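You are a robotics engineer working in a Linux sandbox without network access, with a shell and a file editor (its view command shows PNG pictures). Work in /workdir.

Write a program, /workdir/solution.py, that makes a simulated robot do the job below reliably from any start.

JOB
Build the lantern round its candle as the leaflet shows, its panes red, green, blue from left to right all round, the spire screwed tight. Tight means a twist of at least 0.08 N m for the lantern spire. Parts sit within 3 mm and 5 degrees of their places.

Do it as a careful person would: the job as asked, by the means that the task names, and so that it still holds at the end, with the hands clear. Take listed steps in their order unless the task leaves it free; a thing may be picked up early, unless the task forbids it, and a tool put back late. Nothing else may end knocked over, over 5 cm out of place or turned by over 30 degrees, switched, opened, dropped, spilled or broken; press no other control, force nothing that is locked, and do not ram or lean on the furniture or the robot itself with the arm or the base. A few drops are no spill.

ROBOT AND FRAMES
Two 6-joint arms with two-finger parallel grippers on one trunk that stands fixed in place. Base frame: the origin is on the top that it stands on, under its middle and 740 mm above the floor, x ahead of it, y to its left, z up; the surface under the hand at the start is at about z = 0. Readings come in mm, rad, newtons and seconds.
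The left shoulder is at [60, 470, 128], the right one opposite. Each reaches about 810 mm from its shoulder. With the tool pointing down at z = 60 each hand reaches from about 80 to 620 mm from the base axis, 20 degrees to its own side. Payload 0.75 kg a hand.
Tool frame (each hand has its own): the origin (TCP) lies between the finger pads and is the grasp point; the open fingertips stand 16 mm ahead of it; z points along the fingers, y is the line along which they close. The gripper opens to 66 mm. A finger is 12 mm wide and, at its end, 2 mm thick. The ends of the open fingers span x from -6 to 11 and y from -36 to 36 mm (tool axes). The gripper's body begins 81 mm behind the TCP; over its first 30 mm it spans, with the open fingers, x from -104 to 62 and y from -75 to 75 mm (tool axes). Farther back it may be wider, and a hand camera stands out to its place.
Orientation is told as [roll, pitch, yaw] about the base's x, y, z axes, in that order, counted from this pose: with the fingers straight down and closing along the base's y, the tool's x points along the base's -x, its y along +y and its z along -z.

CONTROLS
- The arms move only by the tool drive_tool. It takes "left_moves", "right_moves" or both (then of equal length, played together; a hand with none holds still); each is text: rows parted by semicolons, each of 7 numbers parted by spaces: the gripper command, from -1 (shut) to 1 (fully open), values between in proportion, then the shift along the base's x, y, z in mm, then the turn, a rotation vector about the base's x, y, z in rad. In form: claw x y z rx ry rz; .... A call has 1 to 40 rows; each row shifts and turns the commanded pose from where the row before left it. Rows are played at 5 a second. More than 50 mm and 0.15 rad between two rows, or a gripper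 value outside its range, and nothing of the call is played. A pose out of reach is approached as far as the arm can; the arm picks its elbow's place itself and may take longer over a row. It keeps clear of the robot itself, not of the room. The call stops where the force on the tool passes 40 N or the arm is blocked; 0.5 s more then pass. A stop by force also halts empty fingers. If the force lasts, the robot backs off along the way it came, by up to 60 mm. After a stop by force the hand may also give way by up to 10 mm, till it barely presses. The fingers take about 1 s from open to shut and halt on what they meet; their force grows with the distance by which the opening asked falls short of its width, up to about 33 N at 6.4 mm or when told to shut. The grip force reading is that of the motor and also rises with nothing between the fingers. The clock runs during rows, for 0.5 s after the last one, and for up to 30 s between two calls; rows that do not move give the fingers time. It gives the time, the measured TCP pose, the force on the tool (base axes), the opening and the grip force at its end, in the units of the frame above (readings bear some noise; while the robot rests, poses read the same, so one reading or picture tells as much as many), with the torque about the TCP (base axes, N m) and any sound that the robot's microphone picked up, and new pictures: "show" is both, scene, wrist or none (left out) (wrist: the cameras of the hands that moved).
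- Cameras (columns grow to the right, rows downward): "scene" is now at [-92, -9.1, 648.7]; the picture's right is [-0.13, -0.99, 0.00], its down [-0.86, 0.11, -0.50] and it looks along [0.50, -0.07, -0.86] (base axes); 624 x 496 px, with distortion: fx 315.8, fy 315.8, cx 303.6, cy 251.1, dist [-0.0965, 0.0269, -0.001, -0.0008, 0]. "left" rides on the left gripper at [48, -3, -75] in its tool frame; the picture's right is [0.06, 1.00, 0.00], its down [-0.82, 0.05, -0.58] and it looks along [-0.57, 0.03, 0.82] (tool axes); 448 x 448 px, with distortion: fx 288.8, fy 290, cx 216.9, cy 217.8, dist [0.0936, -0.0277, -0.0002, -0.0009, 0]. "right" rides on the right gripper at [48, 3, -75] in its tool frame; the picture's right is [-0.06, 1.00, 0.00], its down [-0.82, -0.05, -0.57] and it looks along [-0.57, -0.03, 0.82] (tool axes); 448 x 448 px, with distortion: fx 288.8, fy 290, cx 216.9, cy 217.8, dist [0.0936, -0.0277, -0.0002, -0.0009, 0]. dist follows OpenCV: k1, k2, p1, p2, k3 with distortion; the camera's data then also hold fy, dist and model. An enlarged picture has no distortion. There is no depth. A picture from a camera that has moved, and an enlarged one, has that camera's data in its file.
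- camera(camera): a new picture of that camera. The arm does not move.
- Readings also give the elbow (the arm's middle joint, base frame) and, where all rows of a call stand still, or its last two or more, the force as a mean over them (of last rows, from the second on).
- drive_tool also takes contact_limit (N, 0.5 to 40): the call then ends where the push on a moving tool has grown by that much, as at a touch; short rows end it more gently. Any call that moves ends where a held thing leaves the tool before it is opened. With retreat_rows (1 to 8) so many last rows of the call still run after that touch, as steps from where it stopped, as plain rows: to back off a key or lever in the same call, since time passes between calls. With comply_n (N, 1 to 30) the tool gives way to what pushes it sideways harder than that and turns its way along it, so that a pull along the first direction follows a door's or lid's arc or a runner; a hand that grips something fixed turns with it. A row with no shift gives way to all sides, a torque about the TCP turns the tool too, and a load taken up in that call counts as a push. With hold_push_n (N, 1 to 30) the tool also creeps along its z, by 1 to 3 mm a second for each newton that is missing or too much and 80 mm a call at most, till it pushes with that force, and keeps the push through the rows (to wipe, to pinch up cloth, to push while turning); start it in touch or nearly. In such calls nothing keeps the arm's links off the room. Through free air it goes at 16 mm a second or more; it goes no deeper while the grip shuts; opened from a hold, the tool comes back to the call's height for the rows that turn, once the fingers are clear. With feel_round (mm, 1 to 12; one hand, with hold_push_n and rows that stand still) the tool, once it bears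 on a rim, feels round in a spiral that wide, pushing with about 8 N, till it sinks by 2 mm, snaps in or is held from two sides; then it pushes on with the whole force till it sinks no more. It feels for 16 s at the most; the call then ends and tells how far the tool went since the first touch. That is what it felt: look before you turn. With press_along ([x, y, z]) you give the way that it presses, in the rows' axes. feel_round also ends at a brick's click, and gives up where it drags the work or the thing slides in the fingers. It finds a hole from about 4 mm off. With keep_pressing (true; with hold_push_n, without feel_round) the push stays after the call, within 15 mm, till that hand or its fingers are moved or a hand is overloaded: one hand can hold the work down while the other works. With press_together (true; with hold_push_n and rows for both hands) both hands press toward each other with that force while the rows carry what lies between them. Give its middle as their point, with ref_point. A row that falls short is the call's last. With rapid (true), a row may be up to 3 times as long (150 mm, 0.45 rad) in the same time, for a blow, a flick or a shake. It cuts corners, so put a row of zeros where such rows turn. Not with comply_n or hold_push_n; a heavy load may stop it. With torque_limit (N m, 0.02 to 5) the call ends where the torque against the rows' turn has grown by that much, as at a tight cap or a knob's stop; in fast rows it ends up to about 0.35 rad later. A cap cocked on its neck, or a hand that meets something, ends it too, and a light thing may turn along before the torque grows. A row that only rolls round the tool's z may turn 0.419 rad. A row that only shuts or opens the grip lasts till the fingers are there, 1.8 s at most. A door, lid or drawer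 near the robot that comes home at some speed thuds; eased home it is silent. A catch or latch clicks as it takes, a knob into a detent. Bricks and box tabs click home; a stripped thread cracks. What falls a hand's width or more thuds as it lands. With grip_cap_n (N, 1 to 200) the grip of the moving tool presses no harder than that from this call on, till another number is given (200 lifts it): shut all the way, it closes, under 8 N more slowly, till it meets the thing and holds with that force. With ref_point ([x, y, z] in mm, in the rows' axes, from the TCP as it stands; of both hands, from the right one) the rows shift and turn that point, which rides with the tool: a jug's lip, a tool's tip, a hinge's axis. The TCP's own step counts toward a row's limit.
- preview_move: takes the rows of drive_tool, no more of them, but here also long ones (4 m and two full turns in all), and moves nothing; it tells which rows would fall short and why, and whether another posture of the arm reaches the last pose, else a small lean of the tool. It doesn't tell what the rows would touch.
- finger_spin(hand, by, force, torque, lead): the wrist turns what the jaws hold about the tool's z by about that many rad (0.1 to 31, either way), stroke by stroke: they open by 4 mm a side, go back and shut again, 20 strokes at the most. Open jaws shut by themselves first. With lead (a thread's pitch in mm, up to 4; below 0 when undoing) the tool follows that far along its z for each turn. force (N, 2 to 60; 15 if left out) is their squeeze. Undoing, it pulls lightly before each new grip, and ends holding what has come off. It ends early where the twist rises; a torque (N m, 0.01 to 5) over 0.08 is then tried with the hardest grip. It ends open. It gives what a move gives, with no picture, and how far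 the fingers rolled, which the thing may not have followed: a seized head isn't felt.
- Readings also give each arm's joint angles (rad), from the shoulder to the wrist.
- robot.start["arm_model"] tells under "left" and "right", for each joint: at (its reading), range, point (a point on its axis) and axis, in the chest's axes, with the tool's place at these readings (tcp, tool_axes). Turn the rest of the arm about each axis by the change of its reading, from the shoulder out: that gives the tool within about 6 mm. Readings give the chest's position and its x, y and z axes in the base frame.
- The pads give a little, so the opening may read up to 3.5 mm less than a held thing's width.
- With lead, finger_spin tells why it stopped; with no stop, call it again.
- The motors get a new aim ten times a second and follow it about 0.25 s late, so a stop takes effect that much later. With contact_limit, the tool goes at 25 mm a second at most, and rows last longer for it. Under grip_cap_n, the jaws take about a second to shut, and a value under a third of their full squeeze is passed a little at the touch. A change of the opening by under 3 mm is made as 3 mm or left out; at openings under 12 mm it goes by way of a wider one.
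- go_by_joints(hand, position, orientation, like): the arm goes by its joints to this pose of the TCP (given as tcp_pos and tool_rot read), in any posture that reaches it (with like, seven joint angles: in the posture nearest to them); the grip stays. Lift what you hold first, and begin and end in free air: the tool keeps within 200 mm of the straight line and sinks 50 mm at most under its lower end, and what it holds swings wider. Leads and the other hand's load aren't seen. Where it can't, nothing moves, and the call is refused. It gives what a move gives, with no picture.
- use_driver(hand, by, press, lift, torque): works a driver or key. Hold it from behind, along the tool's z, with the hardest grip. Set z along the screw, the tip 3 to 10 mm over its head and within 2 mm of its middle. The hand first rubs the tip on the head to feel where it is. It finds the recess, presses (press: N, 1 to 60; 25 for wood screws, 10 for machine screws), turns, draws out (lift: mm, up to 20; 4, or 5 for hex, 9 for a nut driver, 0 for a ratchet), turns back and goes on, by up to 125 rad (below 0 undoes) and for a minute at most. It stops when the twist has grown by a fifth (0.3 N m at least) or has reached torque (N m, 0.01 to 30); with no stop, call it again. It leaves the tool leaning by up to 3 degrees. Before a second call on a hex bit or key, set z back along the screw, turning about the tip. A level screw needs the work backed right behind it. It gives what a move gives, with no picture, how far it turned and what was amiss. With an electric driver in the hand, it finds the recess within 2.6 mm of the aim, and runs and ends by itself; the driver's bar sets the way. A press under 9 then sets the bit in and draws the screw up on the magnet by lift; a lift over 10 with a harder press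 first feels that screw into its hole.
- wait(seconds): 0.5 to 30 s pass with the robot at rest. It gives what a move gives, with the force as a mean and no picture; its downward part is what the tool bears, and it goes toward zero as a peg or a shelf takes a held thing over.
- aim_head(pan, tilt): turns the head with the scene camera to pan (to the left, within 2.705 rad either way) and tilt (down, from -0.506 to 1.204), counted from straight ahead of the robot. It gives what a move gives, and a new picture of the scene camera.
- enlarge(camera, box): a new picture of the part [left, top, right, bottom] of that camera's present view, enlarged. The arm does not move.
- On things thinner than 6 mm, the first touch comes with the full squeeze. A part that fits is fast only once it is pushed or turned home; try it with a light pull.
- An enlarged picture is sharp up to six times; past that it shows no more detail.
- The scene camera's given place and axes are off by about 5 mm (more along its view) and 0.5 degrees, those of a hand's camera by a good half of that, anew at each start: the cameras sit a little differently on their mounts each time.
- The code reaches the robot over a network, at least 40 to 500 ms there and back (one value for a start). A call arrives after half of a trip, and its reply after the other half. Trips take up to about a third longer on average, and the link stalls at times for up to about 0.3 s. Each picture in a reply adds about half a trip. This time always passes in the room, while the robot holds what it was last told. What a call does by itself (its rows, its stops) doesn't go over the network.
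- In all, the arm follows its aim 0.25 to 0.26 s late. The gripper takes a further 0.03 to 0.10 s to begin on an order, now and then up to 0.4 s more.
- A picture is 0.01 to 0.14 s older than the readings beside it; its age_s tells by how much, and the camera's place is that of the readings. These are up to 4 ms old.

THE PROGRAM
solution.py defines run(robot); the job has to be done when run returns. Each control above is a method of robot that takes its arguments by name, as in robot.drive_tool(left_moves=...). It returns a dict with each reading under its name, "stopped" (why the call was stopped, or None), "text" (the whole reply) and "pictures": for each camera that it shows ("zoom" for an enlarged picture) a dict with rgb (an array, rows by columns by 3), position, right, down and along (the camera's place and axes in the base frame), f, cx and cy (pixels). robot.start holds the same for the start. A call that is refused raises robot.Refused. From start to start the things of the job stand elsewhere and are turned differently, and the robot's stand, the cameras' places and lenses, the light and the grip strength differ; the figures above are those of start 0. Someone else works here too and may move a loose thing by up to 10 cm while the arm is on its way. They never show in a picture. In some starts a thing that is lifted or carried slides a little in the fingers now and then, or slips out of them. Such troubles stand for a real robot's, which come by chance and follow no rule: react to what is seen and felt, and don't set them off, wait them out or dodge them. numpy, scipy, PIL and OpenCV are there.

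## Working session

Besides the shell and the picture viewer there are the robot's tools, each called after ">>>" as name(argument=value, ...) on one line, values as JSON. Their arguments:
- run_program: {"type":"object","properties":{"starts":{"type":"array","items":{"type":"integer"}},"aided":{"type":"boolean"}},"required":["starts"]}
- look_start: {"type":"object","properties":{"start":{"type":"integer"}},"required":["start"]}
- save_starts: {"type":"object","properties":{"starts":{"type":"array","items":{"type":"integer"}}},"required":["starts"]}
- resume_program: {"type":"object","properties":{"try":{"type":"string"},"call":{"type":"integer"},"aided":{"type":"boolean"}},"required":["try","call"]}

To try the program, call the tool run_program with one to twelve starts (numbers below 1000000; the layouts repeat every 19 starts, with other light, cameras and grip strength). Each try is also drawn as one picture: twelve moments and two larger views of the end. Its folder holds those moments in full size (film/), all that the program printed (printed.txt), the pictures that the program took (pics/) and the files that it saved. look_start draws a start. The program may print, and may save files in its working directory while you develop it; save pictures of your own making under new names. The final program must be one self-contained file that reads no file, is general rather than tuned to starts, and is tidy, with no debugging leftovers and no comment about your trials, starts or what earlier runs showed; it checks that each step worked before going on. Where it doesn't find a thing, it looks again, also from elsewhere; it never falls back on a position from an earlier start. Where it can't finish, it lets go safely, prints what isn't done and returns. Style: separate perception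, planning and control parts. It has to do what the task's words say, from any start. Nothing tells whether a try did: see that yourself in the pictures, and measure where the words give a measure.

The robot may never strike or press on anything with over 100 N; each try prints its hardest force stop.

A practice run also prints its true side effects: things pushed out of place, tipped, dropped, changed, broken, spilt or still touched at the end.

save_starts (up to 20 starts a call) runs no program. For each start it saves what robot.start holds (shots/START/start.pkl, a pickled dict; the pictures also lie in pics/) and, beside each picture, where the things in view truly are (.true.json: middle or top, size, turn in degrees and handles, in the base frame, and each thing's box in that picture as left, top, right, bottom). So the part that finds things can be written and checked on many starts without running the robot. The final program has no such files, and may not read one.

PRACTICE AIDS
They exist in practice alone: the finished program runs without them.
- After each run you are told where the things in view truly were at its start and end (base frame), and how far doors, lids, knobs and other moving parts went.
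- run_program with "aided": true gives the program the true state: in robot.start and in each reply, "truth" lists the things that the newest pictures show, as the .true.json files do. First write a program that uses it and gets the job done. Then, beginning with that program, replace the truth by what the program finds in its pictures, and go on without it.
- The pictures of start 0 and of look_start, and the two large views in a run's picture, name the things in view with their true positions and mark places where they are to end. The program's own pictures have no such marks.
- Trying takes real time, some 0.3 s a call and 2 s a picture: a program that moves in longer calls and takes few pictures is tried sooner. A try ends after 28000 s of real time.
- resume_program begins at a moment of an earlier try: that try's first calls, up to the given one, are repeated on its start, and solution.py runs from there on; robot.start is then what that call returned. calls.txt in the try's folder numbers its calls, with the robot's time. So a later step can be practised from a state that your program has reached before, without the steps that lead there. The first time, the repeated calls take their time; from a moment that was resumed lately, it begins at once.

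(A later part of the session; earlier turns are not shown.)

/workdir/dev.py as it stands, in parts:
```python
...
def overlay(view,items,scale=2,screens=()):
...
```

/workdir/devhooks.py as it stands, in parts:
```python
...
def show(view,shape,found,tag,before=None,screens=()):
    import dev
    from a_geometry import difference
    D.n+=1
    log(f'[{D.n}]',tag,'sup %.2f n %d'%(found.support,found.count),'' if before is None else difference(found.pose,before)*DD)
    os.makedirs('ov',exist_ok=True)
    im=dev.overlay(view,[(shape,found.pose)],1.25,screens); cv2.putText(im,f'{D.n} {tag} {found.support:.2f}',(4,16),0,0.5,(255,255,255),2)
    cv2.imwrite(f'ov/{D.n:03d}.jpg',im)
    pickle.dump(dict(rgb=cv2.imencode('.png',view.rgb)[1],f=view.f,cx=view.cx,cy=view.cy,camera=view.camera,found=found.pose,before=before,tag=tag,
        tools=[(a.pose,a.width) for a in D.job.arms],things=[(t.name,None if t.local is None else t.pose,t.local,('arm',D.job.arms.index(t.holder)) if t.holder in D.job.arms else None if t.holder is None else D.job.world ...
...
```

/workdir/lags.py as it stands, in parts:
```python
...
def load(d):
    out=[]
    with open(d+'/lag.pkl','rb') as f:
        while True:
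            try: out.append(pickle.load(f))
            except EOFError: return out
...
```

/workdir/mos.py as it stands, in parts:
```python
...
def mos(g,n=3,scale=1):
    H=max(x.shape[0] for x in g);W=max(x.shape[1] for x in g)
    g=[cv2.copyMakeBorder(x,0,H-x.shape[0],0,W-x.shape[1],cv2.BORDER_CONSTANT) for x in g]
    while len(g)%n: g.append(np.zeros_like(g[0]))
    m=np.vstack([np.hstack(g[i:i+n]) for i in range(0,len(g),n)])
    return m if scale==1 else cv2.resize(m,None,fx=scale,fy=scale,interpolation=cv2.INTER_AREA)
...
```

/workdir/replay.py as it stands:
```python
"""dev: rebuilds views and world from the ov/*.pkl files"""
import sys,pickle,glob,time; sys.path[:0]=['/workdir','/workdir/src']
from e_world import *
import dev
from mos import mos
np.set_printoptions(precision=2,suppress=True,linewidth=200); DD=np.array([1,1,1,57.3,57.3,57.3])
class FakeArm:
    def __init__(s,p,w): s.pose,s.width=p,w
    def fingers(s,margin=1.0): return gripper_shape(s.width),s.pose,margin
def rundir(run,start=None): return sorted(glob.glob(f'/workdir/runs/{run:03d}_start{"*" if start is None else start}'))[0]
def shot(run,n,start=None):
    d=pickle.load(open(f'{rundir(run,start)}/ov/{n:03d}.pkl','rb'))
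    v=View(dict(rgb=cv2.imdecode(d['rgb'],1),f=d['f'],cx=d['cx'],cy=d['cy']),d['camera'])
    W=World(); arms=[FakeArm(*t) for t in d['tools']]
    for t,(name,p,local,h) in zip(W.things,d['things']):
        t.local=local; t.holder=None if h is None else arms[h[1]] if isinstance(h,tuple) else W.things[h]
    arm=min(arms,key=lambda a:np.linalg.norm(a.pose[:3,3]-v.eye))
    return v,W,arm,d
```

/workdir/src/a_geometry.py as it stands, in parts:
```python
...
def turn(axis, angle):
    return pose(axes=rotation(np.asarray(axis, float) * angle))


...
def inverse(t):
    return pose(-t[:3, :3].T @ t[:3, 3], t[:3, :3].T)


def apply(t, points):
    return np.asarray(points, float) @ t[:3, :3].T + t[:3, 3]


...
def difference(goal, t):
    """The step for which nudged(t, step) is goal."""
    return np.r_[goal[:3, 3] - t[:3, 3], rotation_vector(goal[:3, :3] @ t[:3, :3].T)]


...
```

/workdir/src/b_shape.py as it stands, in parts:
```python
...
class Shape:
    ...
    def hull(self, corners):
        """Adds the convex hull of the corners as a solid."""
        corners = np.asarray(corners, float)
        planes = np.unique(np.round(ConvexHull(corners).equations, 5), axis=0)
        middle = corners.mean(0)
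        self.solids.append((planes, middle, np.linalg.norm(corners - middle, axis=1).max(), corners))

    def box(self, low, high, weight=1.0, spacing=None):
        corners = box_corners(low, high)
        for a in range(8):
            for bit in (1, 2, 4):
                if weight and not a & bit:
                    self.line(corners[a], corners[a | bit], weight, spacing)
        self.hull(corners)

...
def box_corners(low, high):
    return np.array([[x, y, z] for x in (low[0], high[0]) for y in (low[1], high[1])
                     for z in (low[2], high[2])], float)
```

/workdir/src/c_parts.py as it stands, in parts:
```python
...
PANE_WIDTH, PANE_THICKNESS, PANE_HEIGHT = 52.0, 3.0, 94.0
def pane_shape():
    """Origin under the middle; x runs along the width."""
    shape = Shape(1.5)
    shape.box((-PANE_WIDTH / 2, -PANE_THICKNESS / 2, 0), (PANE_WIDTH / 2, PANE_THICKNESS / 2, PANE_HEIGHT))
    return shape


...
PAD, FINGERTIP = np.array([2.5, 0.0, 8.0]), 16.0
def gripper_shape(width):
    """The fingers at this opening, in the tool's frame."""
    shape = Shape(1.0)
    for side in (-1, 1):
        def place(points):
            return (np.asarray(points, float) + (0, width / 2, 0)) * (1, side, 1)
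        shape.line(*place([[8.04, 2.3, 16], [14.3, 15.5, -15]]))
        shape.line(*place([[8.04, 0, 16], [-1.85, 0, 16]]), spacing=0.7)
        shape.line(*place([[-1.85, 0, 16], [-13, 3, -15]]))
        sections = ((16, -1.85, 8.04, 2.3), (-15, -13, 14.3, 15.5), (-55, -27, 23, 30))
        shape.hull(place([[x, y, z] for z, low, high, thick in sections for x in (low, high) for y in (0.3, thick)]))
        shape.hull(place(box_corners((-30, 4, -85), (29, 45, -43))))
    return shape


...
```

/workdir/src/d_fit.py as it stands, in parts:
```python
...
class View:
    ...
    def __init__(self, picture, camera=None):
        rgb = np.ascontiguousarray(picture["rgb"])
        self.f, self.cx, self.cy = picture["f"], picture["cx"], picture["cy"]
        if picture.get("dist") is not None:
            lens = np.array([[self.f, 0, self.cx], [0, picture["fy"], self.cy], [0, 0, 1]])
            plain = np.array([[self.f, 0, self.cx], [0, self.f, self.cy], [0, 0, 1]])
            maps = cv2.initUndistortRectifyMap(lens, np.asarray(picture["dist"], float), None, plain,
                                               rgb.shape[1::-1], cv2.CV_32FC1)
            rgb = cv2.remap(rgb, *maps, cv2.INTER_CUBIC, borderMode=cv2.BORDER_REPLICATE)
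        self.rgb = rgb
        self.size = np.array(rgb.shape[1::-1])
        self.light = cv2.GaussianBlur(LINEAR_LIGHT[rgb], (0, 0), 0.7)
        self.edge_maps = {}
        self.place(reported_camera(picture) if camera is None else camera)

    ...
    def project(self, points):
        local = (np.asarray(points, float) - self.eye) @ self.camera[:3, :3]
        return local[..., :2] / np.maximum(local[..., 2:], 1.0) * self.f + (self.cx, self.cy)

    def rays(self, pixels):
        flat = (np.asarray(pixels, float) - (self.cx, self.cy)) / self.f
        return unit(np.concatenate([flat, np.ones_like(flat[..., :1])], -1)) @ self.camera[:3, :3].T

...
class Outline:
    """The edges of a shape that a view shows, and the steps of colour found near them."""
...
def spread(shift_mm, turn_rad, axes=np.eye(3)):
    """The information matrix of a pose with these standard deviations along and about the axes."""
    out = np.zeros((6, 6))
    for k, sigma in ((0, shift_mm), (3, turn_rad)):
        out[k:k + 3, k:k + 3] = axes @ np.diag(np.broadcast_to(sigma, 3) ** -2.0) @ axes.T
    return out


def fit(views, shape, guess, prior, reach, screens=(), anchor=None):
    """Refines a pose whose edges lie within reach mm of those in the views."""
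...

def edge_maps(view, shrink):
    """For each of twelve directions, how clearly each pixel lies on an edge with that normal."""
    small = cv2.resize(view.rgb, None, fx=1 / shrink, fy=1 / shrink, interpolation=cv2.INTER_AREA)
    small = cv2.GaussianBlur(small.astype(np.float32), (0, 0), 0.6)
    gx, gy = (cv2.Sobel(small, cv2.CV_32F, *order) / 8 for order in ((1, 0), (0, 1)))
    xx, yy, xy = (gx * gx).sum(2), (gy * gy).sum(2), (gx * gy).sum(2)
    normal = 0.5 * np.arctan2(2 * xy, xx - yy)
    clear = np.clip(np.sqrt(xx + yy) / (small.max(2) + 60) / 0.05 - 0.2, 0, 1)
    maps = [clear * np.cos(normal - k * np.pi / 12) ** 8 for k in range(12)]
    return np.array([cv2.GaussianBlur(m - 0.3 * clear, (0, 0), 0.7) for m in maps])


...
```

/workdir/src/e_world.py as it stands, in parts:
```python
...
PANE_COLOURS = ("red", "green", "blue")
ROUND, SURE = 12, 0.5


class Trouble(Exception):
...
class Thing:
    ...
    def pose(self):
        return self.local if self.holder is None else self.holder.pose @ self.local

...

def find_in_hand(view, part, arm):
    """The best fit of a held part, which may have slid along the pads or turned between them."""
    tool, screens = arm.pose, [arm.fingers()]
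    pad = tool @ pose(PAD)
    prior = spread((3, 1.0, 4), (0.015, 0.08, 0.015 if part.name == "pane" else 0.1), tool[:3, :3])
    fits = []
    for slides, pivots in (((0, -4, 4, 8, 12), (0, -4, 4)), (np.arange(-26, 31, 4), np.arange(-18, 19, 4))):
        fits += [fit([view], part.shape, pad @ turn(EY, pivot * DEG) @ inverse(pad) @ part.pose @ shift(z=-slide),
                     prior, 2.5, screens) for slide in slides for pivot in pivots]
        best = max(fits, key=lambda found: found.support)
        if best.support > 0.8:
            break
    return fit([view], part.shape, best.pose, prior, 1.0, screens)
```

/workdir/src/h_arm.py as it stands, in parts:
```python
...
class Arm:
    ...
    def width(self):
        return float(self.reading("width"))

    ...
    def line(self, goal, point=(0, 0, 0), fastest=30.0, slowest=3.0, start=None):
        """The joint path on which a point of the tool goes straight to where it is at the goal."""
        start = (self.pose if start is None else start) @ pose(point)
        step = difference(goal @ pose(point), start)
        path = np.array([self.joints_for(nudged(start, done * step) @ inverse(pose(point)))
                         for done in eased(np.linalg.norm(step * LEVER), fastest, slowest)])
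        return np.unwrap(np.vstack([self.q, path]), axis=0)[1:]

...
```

View /workdir/view/a.png

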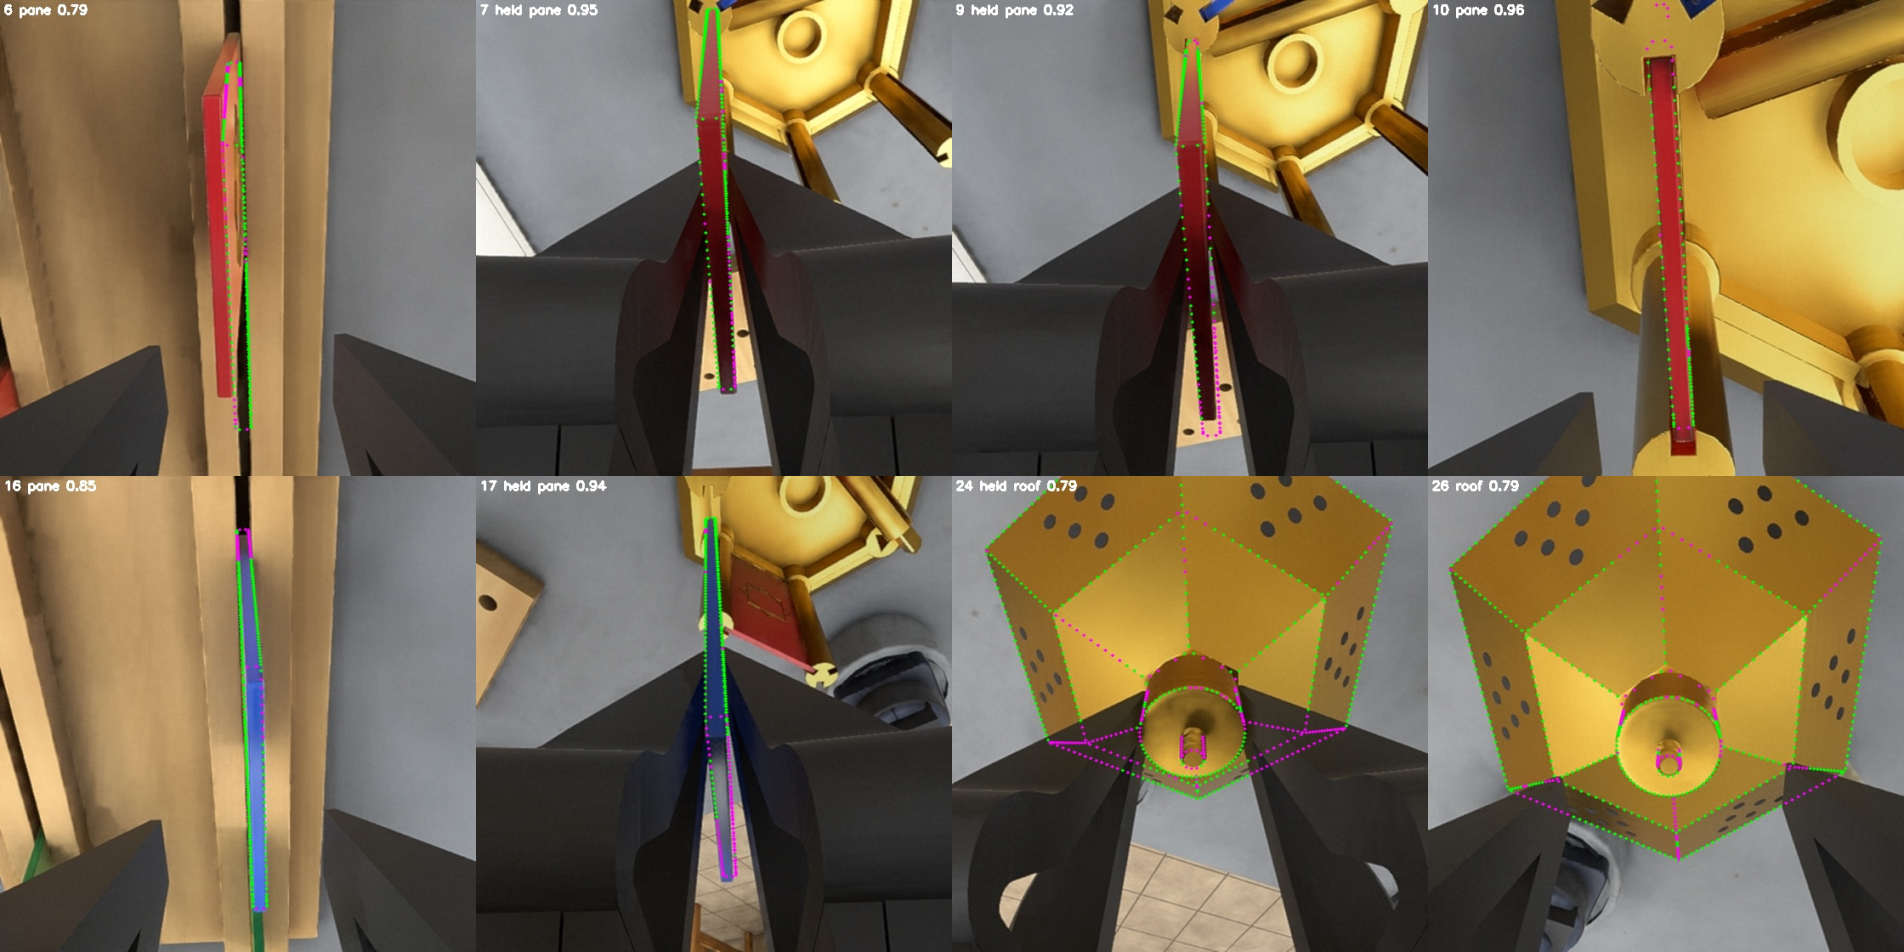

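```bash
cd /workdir && python3 - <<'E'
def sub(path,a,b,n=1):
    s=open(path).read(); assert s.count(a)>=1,(path,a); open(path,'w').write(s.replace(a,b) if n==0 else s.replace(a,b,n))
sub('src/c_parts.py','''    """Origin under the middle; x runs along the width."""
    shape = Shape(1.5)
    shape.box((-PANE_WIDTH / 2, -PANE_THICKNESS / 2, 0), (PANE_WIDTH / 2, PANE_THICKNESS / 2, PANE_HEIGHT))
''','''    """Origin under the middle; x runs along the width. Seen edge-on, its corners tell the most."""
    shape = Shape(1.5)
    shape.box((-PANE_WIDTH / 2, -PANE_THICKNESS / 2, 0), (PANE_WIDTH / 2, PANE_THICKNESS / 2, PANE_HEIGHT))
    for x in (-PANE_WIDTH / 2, PANE_WIDTH / 2):
        for z in (0, PANE_HEIGHT):
            shape.line((x, -0.9, z), (x, 0.9, z), weight=5, spacing=0.6)
''')
s=open('src/d_fit.py').read()
s=s[:s.index('def edge_maps(')]+'''class EdgeMaps:
    """For each of twelve directions, how clearly each cell of a shrunk view lies on an edge with that normal."""

    def __init__(self, view, where, grain):
        self.shrink = max(1.0, grain * view.f / np.linalg.norm(where - view.eye))
        small = cv2.resize(view.rgb, None, fx=1 / self.shrink, fy=1 / self.shrink, interpolation=cv2.INTER_AREA)
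        small = cv2.GaussianBlur(small.astype(np.float32), (0, 0), 0.6)
        gx, gy = (cv2.Sobel(small, cv2.CV_32F, *order) / 8 for order in ((1, 0), (0, 1)))
        xx, yy, xy = (gx * gx).sum(2), (gy * gy).sum(2), (gx * gy).sum(2)
        normal = 0.5 * np.arctan2(2 * xy, xx - yy)
        clear = np.clip(np.sqrt(xx + yy) / (small.max(2) + 60) / 0.05 - 0.2, 0, 1)
        maps = [clear * (np.cos(normal - np.float32(k * np.pi / 12)) ** 8 - 0.3) for k in range(12)]
        self.maps = np.array([cv2.GaussianBlur(m, (0, 0), 0.7) for m in maps])

    def cells(self, pixels):
        return np.round((pixels + 0.5) / self.shrink - 0.5).astype(int)

    @staticmethod
    def directions(outline):
        return np.round(np.arctan2(outline.normals[:, 1], outline.normals[:, 0]) * 12 / np.pi).astype(int) % 12


def best_guesses(view, shape, guesses, reach, screens=(), grain=1.0, count=1, normal=EZ):
    """Slides each guess by up to reach mm in a plane; gives those that meet the most edges."""
    edges = EdgeMaps(view, apply(guesses[0], shape.points.mean(0)), grain)
    steps = int(np.ceil(reach / grain))
    steps = min(steps, int(np.ceil(reach * view.f / np.linalg.norm(guesses[0][:3, 3] - view.eye) / edges.shrink)) + 1)
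    maps = np.pad(edges.maps, ((0, 0), (steps + 2,) * 2, (steps + 2,) * 2))
    side = 2 * steps + 1
    ranked = []
    for guess in guesses:
        outline = Outline(view, shape, guess, screens)
        if len(outline.points) < 10:
            continue
        score = np.zeros((side, side), np.float32)
        for (column, row), k, weight in zip(edges.cells(outline.pixels) + 2, edges.directions(outline), outline.weights):
            score += weight * maps[k, row:row + side, column:column + side]
        row, column = np.unravel_index(score.argmax(), score.shape)
        middle = apply(guess, outline.points.mean(0)) - view.eye
        ray = view.rays(view.project(view.eye + middle) + edges.shrink * np.array([column - steps, row - steps]))
        slid = pose(ray * (middle @ normal) / (ray @ normal) - middle) @ guess
        ranked.append((score.max() / (outline.weights.sum() + 10), slid))
    ranked.sort(key=lambda entry: -entry[0])
    return [where for _, where in ranked[:count]] or guesses[:1]


def best_shifts(view, shape, guesses, shifts, screens, count):
    """Of all guesses with all shifts, some that meet the most edges and are not alike."""
    edges = EdgeMaps(view, apply(guesses[0], shape.points.mean(0)), 0.6)
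    maps = np.pad(edges.maps, ((0, 0), (1, 1), (1, 1)))
    ranked = []
    for guess in guesses:
        outline = Outline(view, shape, guess, screens)
        cells = edges.cells(view.project(apply(guess, outline.points) + shifts[:, None])) + 1
        cells = np.clip(cells, 0, np.array(maps.shape[:0:-1]) - 1)
        scores = maps[edges.directions(outline), cells[..., 1], cells[..., 0]] @ outline.weights
        ranked += [(scores[k] / (outline.weights.sum() + 10), pose(shifts[k]) @ guess) for k in np.argsort(-scores)[:8]]
    chosen = []
    for _, where in sorted(ranked, key=lambda entry: -entry[0]):
        if all(np.abs(apply(where, shape.bounds) - apply(other, shape.bounds)).max() > 2.5 for other in chosen):
            chosen.append(where)
            if len(chosen) == count:
                break
    return chosen
'''
s=s.replace("        self.edge_maps = {}\n","")
open('src/d_fit.py','w').write(s)
s=open('src/e_world.py').read()
s=s[:s.index('def find_in_hand(')]+'''def find_in_hand(view, part, arm, screens=()):
    """The best fit of a held part, which may have slid along the pads or turned between them."""
    tool, screens = arm.pose, [arm.fingers(), *screens]
    pad = tool @ pose(PAD)
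    prior = spread((3, 1.0, 4), (0.015, 0.08, 0.015 if part.name == "pane" else 0.1), tool[:3, :3])
    pivoted = [pad @ turn(EY, angle * DEG) @ inverse(pad) @ part.pose for angle in np.arange(-15, 16, 1.5)]
    slides = np.array([(x, 0, z) for x in np.arange(-9, 10, 1.5) for z in np.arange(-12, 28, 1.5)]) @ tool[:3, :3].T
    guesses = [part.pose, *best_shifts(view, part.shape, pivoted, slides, screens, 8)]
    fits = [fit([view], part.shape, guess, prior, 1.5, screens) for guess in guesses]
    best = max(fits, key=lambda found: found.support - 0.002 * np.linalg.norm(difference(found.pose, part.pose) * SWAY))
    return fit([view], part.shape, best.pose, prior, 1.0, screens)
'''
s=s.replace("ROUND, SURE = 12, 0.5\n","ROUND, SURE = 12, 0.5\nSWAY = np.array([1, 1, 1, 50, 50, 50])\n")
open('src/e_world.py','w').write(s)
E
cat > t14.py <<'E'
from replay import *
ims=[]
for run in map(int,sys.argv[2:]):
    for f in sorted(glob.glob(rundir(run)+'/ov/*.pkl')):
        n=int(f[-7:-4]); d=pickle.load(open(f,'rb'))
        if not d['tag'].startswith('held '+sys.argv[1]): continue
        v,W,arm,d=shot(run,n); part=[t for t in W.things if t.holder is arm][0]; t0=time.time()
        found=find_in_hand(v,part,arm)
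        T=inverse(arm.pose)
        print(run,n,'sup %.2f'%found.support,difference(T@found.pose,T@part.pose)*DD,'old',difference(T@d['found'],T@part.pose)*DD,'%.1fs'%(time.time()-t0))
        im=dev.overlay(v,[(part.shape,found.pose)],1,[arm.fingers()]); cv2.putText(im,f'{run} {n}',(4,16),0,0.5,(255,255,255),2); ims.append(im[:,120:330] if sys.argv[1]=='pane' else im)
cv2.imwrite('view/a.png',mos(ims[:18],9 if sys.argv[1]=='pane' else 4))
E
python3 t14.py pane 23 22 21
```

```text
23 2 sup 1.00 [ 0.34  0.12 -0.69 -0.03 -0.23 -0.13] old [ 0.27  0.12 -0.79 -0.02 -0.28 -0.13] 0.2s
23 4 sup 1.00 [-0.22  0.07 -1.29  0.07 -0.3  -0.33] old [-0.24  0.07 -1.3   0.07 -0.31 -0.34] 0.2s
23 7 sup 0.92 [ 7.23 -0.17  1.7  -0.03  0.16  0.5 ] old [ 7.21 -0.06  1.83 -0.06  0.18  0.29] 0.2s
23 9 sup 0.93 [-0.63  0.17 -3.66  0.18 -1.09 -0.58] old [-0.8   0.15 -4.06  0.2  -1.26 -0.62] 0.2s
23 12 sup 0.98 [ 0.75  0.39 -3.11 -0.04  0.17 -0.76] old [ 0.63  0.4  -2.72 -0.04  0.05 -0.78] 0.2s
23 14 sup 0.98 [-2.49  0.01 -1.03 -0.04 -1.55  0.03] old [-0.8   0.    0.82 -0.07 -0.52  0.25] 0.2s
23 17 sup 0.97 [-1.79  0.29  4.28 -0.05  1.13 -0.57] old [-2.34  0.29  7.42 -0.03  0.16 -0.63] 0.2s
23 19 sup 0.96 [-0.45  0.01 -3.02 -0.07  1.11  0.2 ] old [-1.02 -0.06  0.33 -0.03  0.22  0.29] 0.2s
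22 2 sup 1.00 [ 0.94  0.15 -0.1  -0.04  0.   -0.16] old [ 0.85  0.15 -0.21 -0.03 -0.07 -0.17] 0.2s
22 5 sup 0.95 [-0.67  0.01 -0.97  0.07 -0.63 -0.23] old [-0.69  0.   -0.43  0.06 -0.69 -0.17] 0.2s
22 6 sup 0.78 [-19.37   0.32  -5.16  -0.5  -14.49   0.87] old [-11.42   0.25 -14.55   0.3  -16.74  -0.42] 0.2s
21 2 sup 0.97 [ 0.84  0.12  0.08 -0.01 -0.05 -0.2 ] old [ 0.79  0.11 -0.04  0.   -0.1  -0.2 ] 0.1s
21 4 sup 0.90 [ 0.16 -0.04 -0.08  0.03  0.08 -0.02] old [ 0.08 -0.04 -0.15  0.04  0.03 -0.02] 0.2s
21 8 sup 0.91 [-2.62  0.01 -2.54  0.1  -2.09 -0.3 ] old [-0.17  0.01 -0.4   0.01 -0.2  -0.04] 0.2s
21 10 sup 0.92 [ 0.38  0.08  0.38 -0.07  0.32  0.03] old [ 0.24  0.08  0.25 -0.06  0.21  0.01] 0.2s
21 12 sup 0.93 [-0.18 -0.09 -0.16  0.07 -0.15 -0.02] old [-0.26 -0.09 -0.25  0.08 -0.22 -0.03] 0.2s
21 14 sup 0.89 [ 0.05  0.07  0.04 -0.06  0.04  0.04] old [-0.02  0.07 -0.01 -0.06 -0.    0.04] 0.2s
21 16 sup 0.94 [ 0.25  0.05 -0.15  0.03  0.11 -0.13] old [ 0.2   0.05 -0.19  0.03  0.08 -0.14] 0.2s
21 18 sup 0.87 [ 0.09 -0.05  0.36 -0.06  0.11  0.24] old [-1.18 -0.05 -0.59 -0.01 -0.83  0.11] 0.2s
21 20 sup 0.93 [ 0.67  0.12  0.03 -0.06  0.36 -0.02] old [ 0.64  0.1   0.02 -0.06  0.32  0.01] 0.2s
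21 22 sup 0.86 [-0.01 -0.06  0.42  0.01  0.08  0.06] old [-0.55 -0.04  7.56  0.01 -0.18 -0.02] 0.2s
```

View /workdir/view/a.png

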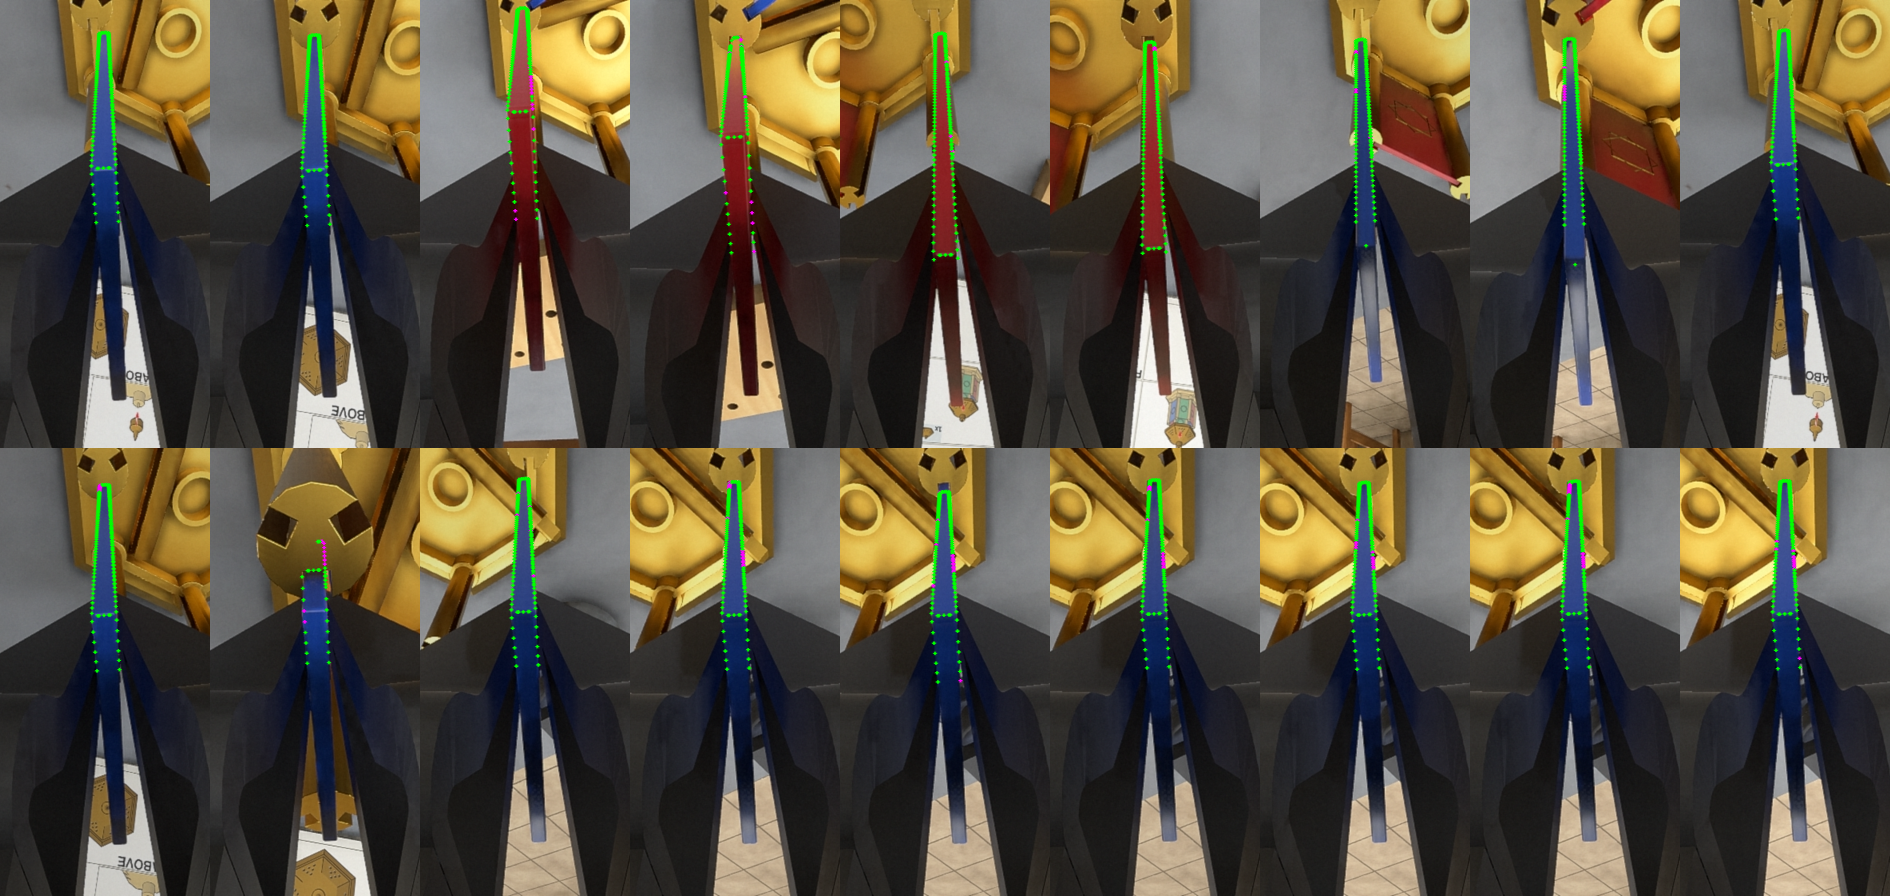

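```bash
cd /workdir && python3 - <<'E'
def sub(path,a,b,n=1):
    s=open(path).read(); assert s.count(a)>=1,(path,a); open(path,'w').write(s.replace(a,b) if n==0 else s.replace(a,b,n))
sub('src/c_parts.py','''        sections = ((16, -1.85, 8.04, 2.3), (-15, -13, 14.3, 15.5), (-55, -27, 23, 30))
        shape.hull(place([[x, y, z] for z, low, high, thick in sections for x in (low, high) for y in (0.3, thick)]))
        shape.hull(place(box_corners((-30, 4, -85), (29, 45, -43))))''','''        sections = ((16, (-1.85, 8.04), (0.3, 2.3)), (-15, (-13, 14.3), (2.2, 15.5)), (-55, (-27, 23), (5, 30)))
        shape.hull(place([[x, y, z] for z, xs, ys in sections for x in xs for y in ys]))
        shape.hull(place(box_corners((-30, 5, -85), (29, 45, -43))))''')
sub('t14.py','find_in_hand(v,part,arm)','find_in_hand(v,part,arm,W.screens(part))')
sub('t14.py','[arm.fingers()])','[arm.fingers()]+W.screens(part))')
E
python3 t14.py pane 23 22 21
```

```text
23 2 sup 0.97 [ 0.49  0.08 -1.62 -0.04 -0.21  0.02] old [ 0.27  0.12 -0.79 -0.02 -0.28 -0.13] 0.4s
23 4 sup 0.99 [-0.07 -0.07 -0.84 -0.   -0.3   0.16] old [-0.24  0.07 -1.3   0.07 -0.31 -0.34] 0.4s
23 7 sup 0.95 [ 7.33  0.05  0.67 -0.02  0.    0.04] old [ 7.21 -0.06  1.83 -0.06  0.18  0.29] 0.4s
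23 9 sup 0.88 [-0.15  0.21 -1.08 -0.04 -0.31 -0.29] old [-0.8   0.15 -4.06  0.2  -1.26 -0.62] 0.3s
23 12 sup 0.94 [ 0.66  0.13 -1.59 -0.06  0.79  0.03] old [ 0.63  0.4  -2.72 -0.04  0.05 -0.78] 0.4s
23 14 sup 0.95 [ 0.68 -0.08  0.84 -0.13  0.96  0.84] old [-0.8   0.    0.82 -0.07 -0.52  0.25] 0.4s
23 17 sup 0.94 [-1.91  0.1   6.19 -0.06  1.89 -0.03] old [-2.34  0.29  7.42 -0.03  0.16 -0.63] 0.5s
23 19 sup 0.97 [ 0.95 -0.08 -1.52 -0.08  1.89  0.67] old [-1.02 -0.06  0.33 -0.03  0.22  0.29] 0.5s
22 2 sup 0.96 [ 1.02  0.09 -0.77 -0.05 -0.14  0.03] old [ 0.85  0.15 -0.21 -0.03 -0.07 -0.17] 0.4s
22 5 sup 0.96 [ 0.17 -0.08 -0.55  0.   -0.06  0.19] old [-0.69  0.   -0.43  0.06 -0.69 -0.17] 0.4s
22 6 sup 0.98 [ 0.84  0.02 -0.06 -0.09  0.63  0.44] old [-11.42   0.25 -14.55   0.3  -16.74  -0.42] 0.3s
21 2 sup 0.98 [ 0.92  0.05 -0.52 -0.02 -0.17  0.01] old [ 0.79  0.11 -0.04  0.   -0.1  -0.2 ] 0.4s
21 4 sup 0.93 [ 0.21 -0.12 -0.48  0.01 -0.    0.23] old [ 0.08 -0.04 -0.15  0.04  0.03 -0.02] 0.4s
21 8 sup 0.93 [-0.28 -0.09 -0.17 -0.02 -0.19  0.25] old [-0.17  0.01 -0.4   0.01 -0.2  -0.04] 0.4s
21 10 sup 0.93 [-0.29 -0.07  0.29 -0.05 -0.05  0.27] old [ 0.24  0.08  0.25 -0.06  0.21  0.01] 0.4s
21 12 sup 0.95 [-0.4  -0.17 -0.02  0.02 -0.23  0.28] old [-0.26 -0.09 -0.25  0.08 -0.22 -0.03] 0.4s
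21 14 sup 0.91 [-0.24 -0.03  0.27 -0.08 -0.05  0.29] old [-0.02  0.07 -0.01 -0.06 -0.    0.04] 0.4s
21 16 sup 0.95 [ 0.19 -0.1   0.15 -0.    0.16  0.28] old [ 0.2   0.05 -0.19  0.03  0.08 -0.14] 0.4s
21 18 sup 0.91 [-0.15 -0.12  0.37 -0.07 -0.01  0.4 ] old [-1.18 -0.05 -0.59 -0.01 -0.83  0.11] 0.4s
21 20 sup 0.93 [ 1.08 -0.01  0.95 -0.1   0.83  0.32] old [ 0.64  0.1   0.02 -0.06  0.32  0.01] 0.4s
21 22 sup 0.90 [ 0.16 -0.14  1.02 -0.03  0.34  0.28] old [-0.55 -0.04  7.56  0.01 -0.18 -0.02] 0.4s
```

View /workdir/view/a.png

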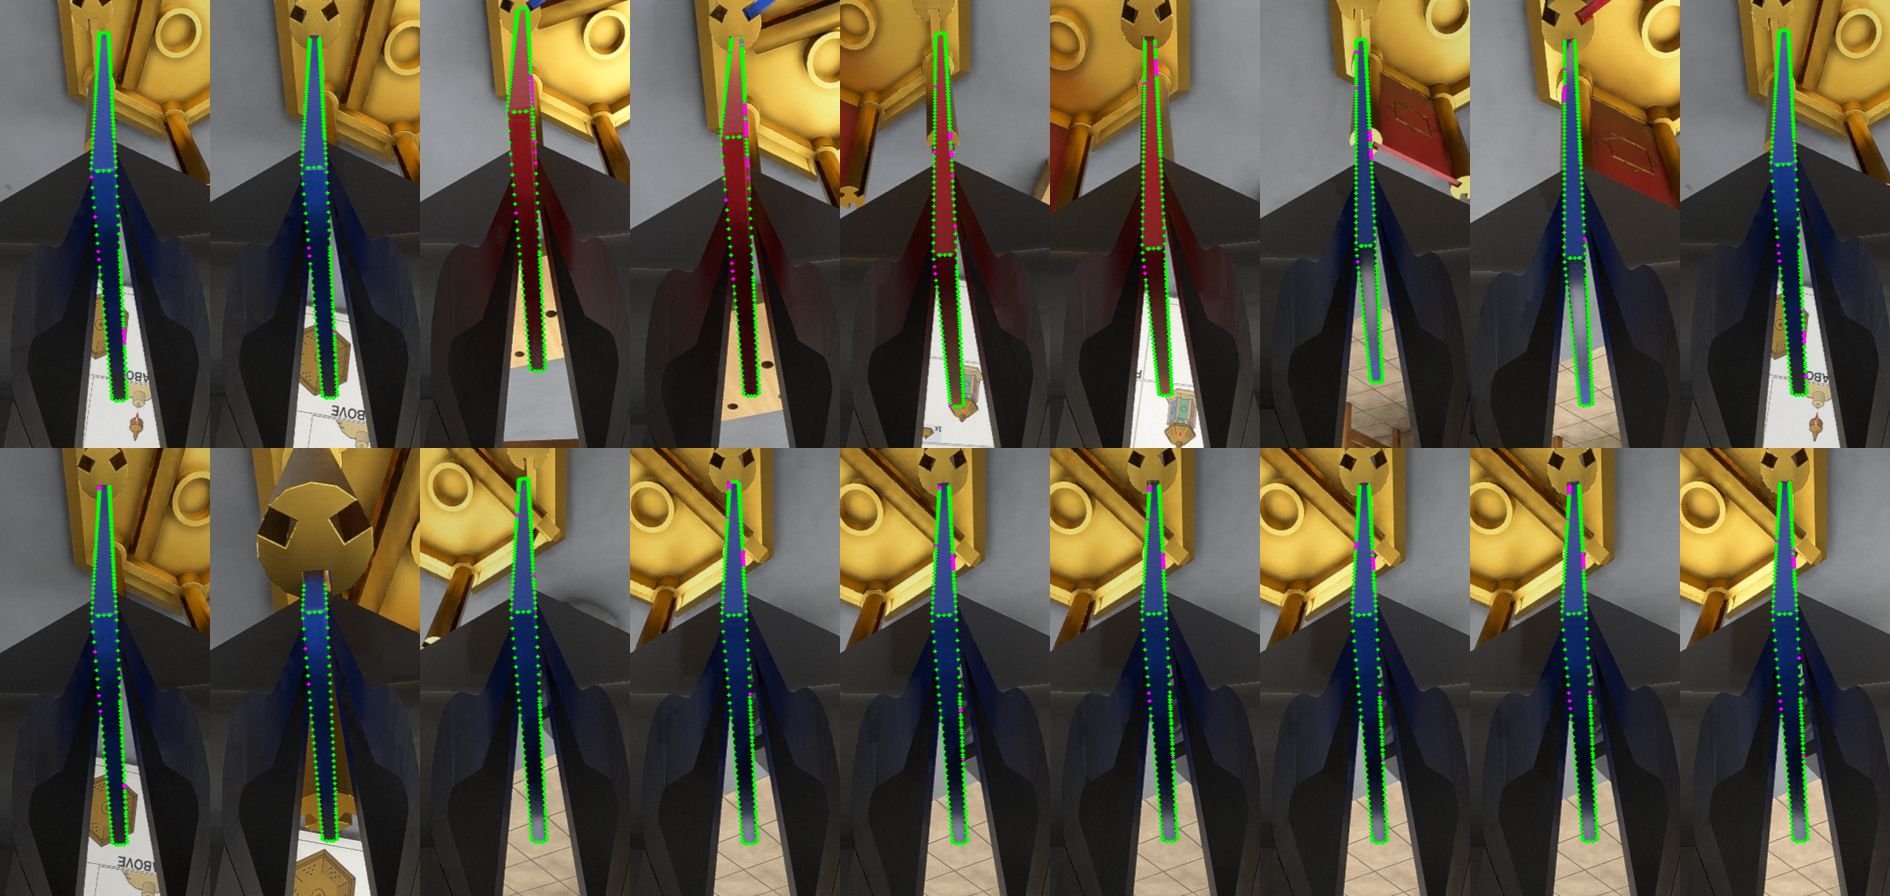

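```bash
cd /workdir && python3 t14.py roof 23; python3 t14.py spire 26 29;  python3 t14.py post 18 19 | cut -c1-120
```

```text
23 24 sup 0.76 [ 2.67  0.06 -2.58  0.18  0.13  0.21] old [ 2.67  0.06 -2.53 -0.14  0.2   0.27] 0.6s
23 25 sup 0.79 [ 0.01 -0.02  0.01 -0.19  0.07  0.01] old [ 0.01 -0.01  0.04 -0.03  0.04 -0.01] 0.6s
26 2 sup 0.86 [-0.45  0.25 -0.2  -0.01 -0.28 -0.52] old [-0.45  0.25 -0.2  -0.03 -0.28 -0.51] 0.4s
26 5 sup 0.85 [ 0.3   0.02 -3.31  0.15 -0.34  0.06] old [ 0.3   0.04 -3.32  0.13 -0.35  0.13] 0.4s
29 2 sup 0.86 [-0.37  0.24 -0.76 -0.01 -0.04 -0.48] old [-0.36  0.22 -0.79 -0.02 -0.04 -0.44] 0.3s
29 5 sup 0.90 [ 0.18  0.22 10.66 -0.35 -0.45 -0.08] old [ 0.18  0.22 10.65 -0.35 -0.45 -0.03] 0.3s
29 7 sup 0.89 [ 0.01  0.   -0.02 -0.04  0.07 -0.17] old [ 0.01 -0.   -0.02 -0.04  0.07 -0.03] 0.4s
18 13 sup 0.93 [ 1.    0.63 -3.57 -0.39  0.47 -0.49] old [ 0.75  0.68 -2.16 -0.42  0.2  -0.32] 0.3s
18 16 sup 0.87 [-0.4  -0.52 -1.9   0.51 -0.93  0.13] old [-0.6  -0.47 -0.78  0.51 -0.94  0.35] 0.3s
18 20 sup 0.71 [  7.35  -0.54 -12.37   0.21   6.09  -6.16] old [ 1.3  -0.32 -1.95 -0.27 -0.39 -1.07] 0.3s
18 22 sup 0.83 [12.24 -0.4  -2.68  0.64  9.73 -2.65] old [ 7.17  0.34 -6.27 -0.04  4.75 -2.04] 0.3s
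18 25 sup 0.88 [ 0.84  1.29 -7.32 -0.9  -0.04 -2.33] old [ 0.6   1.29 -6.14 -0.94  0.17 -1.24] 0.3s
18 29 sup 0.82 [-0.34  0.52 -1.16 -0.27 -0.54 -0.41] old [-0.33  0.5  -1.11 -0.24 -0.53 -0.44] 0.3s
18 32 sup 0.95 [-1.23 -0.51 -2.42  0.54 -0.24  1.23] old [-1.28 -0.52 -2.26  0.53 -0.29  1.33] 0.3s
19 2 sup 0.96 [ 0.65  0.74 -2.1  -0.51  0.06 -0.56] old [ 0.64  0.75 -2.04 -0.52  0.1  -0.55] 0.4s
19 4 sup 0.95 [ 0.02  0.06 -0.14 -0.05 -0.18 -0.03] old [-0.44  0.08 -0.07 -0.06 -0.42  0.05] 0.3s
19 6 sup 0.95 [-2.25 -0.59 -0.8   0.53 -0.87 -0.07] old [-2.26 -0.59 -0.74  0.53 -0.84 -0.14] 0.3s
19 8 sup 0.87 [ 2.26 -0.32 -0.39  0.27  1.56  0.38] old [ 1.67 -0.29 -0.36  0.24  1.18  0.14] 0.3s
19 11 sup 0.84 [14.18 -1.15 16.79  0.32  7.03 -8.59] old [14.13 -1.15 16.78  0.33  6.99 -8.55] 0.4s
19 13 sup 0.81 [ 0.16 -0.4   0.16  0.29  0.22  0.23] old [ 1.49 -0.63 -0.04  0.41  0.91  0.3 ] 0.4s
19 15 sup 0.82 [ 1.75  0.61 -1.48 -0.36 -0.05 -0.59] old [ 1.75  0.59 -1.68 -0.33 -0.15 -0.86] 0.4s
19 17 sup 0.87 [ 0.32 -0.19  0.44  0.1   0.46  0.64] old [ 0.39 -0.17  0.2   0.11  0.37  0.09] 0.4s
19 20 sup 0.85 [ 0.39  0.26 -0.55 -0.06 -0.57 -0.91] old [ 0.41  0.25 -0.71 -0.05 -0.64 -1.  ] 0.4s
19 22 sup 0.83 [ 0.44 -0.04  0.57 -0.02  0.57  0.72] old [ 0.24 -0.03  0.06  0.01  0.22  0.13] 0.4s
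19 24 sup 0.94 [-1.43  0.21 -1.26 -0.05 -0.34  0.26] old [-1.44  0.22 -1.22 -0.07 -0.31  0.26] 0.4s
19 26 sup 0.90 [ 1.04 -0.09 -0.16  0.07  0.61 -0.5 ] old [ 0.47  0.01 -0.35 -0.    0.22 -1.11] 0.4s
```

```bash
cd /workdir && python3 t14.py post 18 >/dev/null
```

```text
(no output)
```

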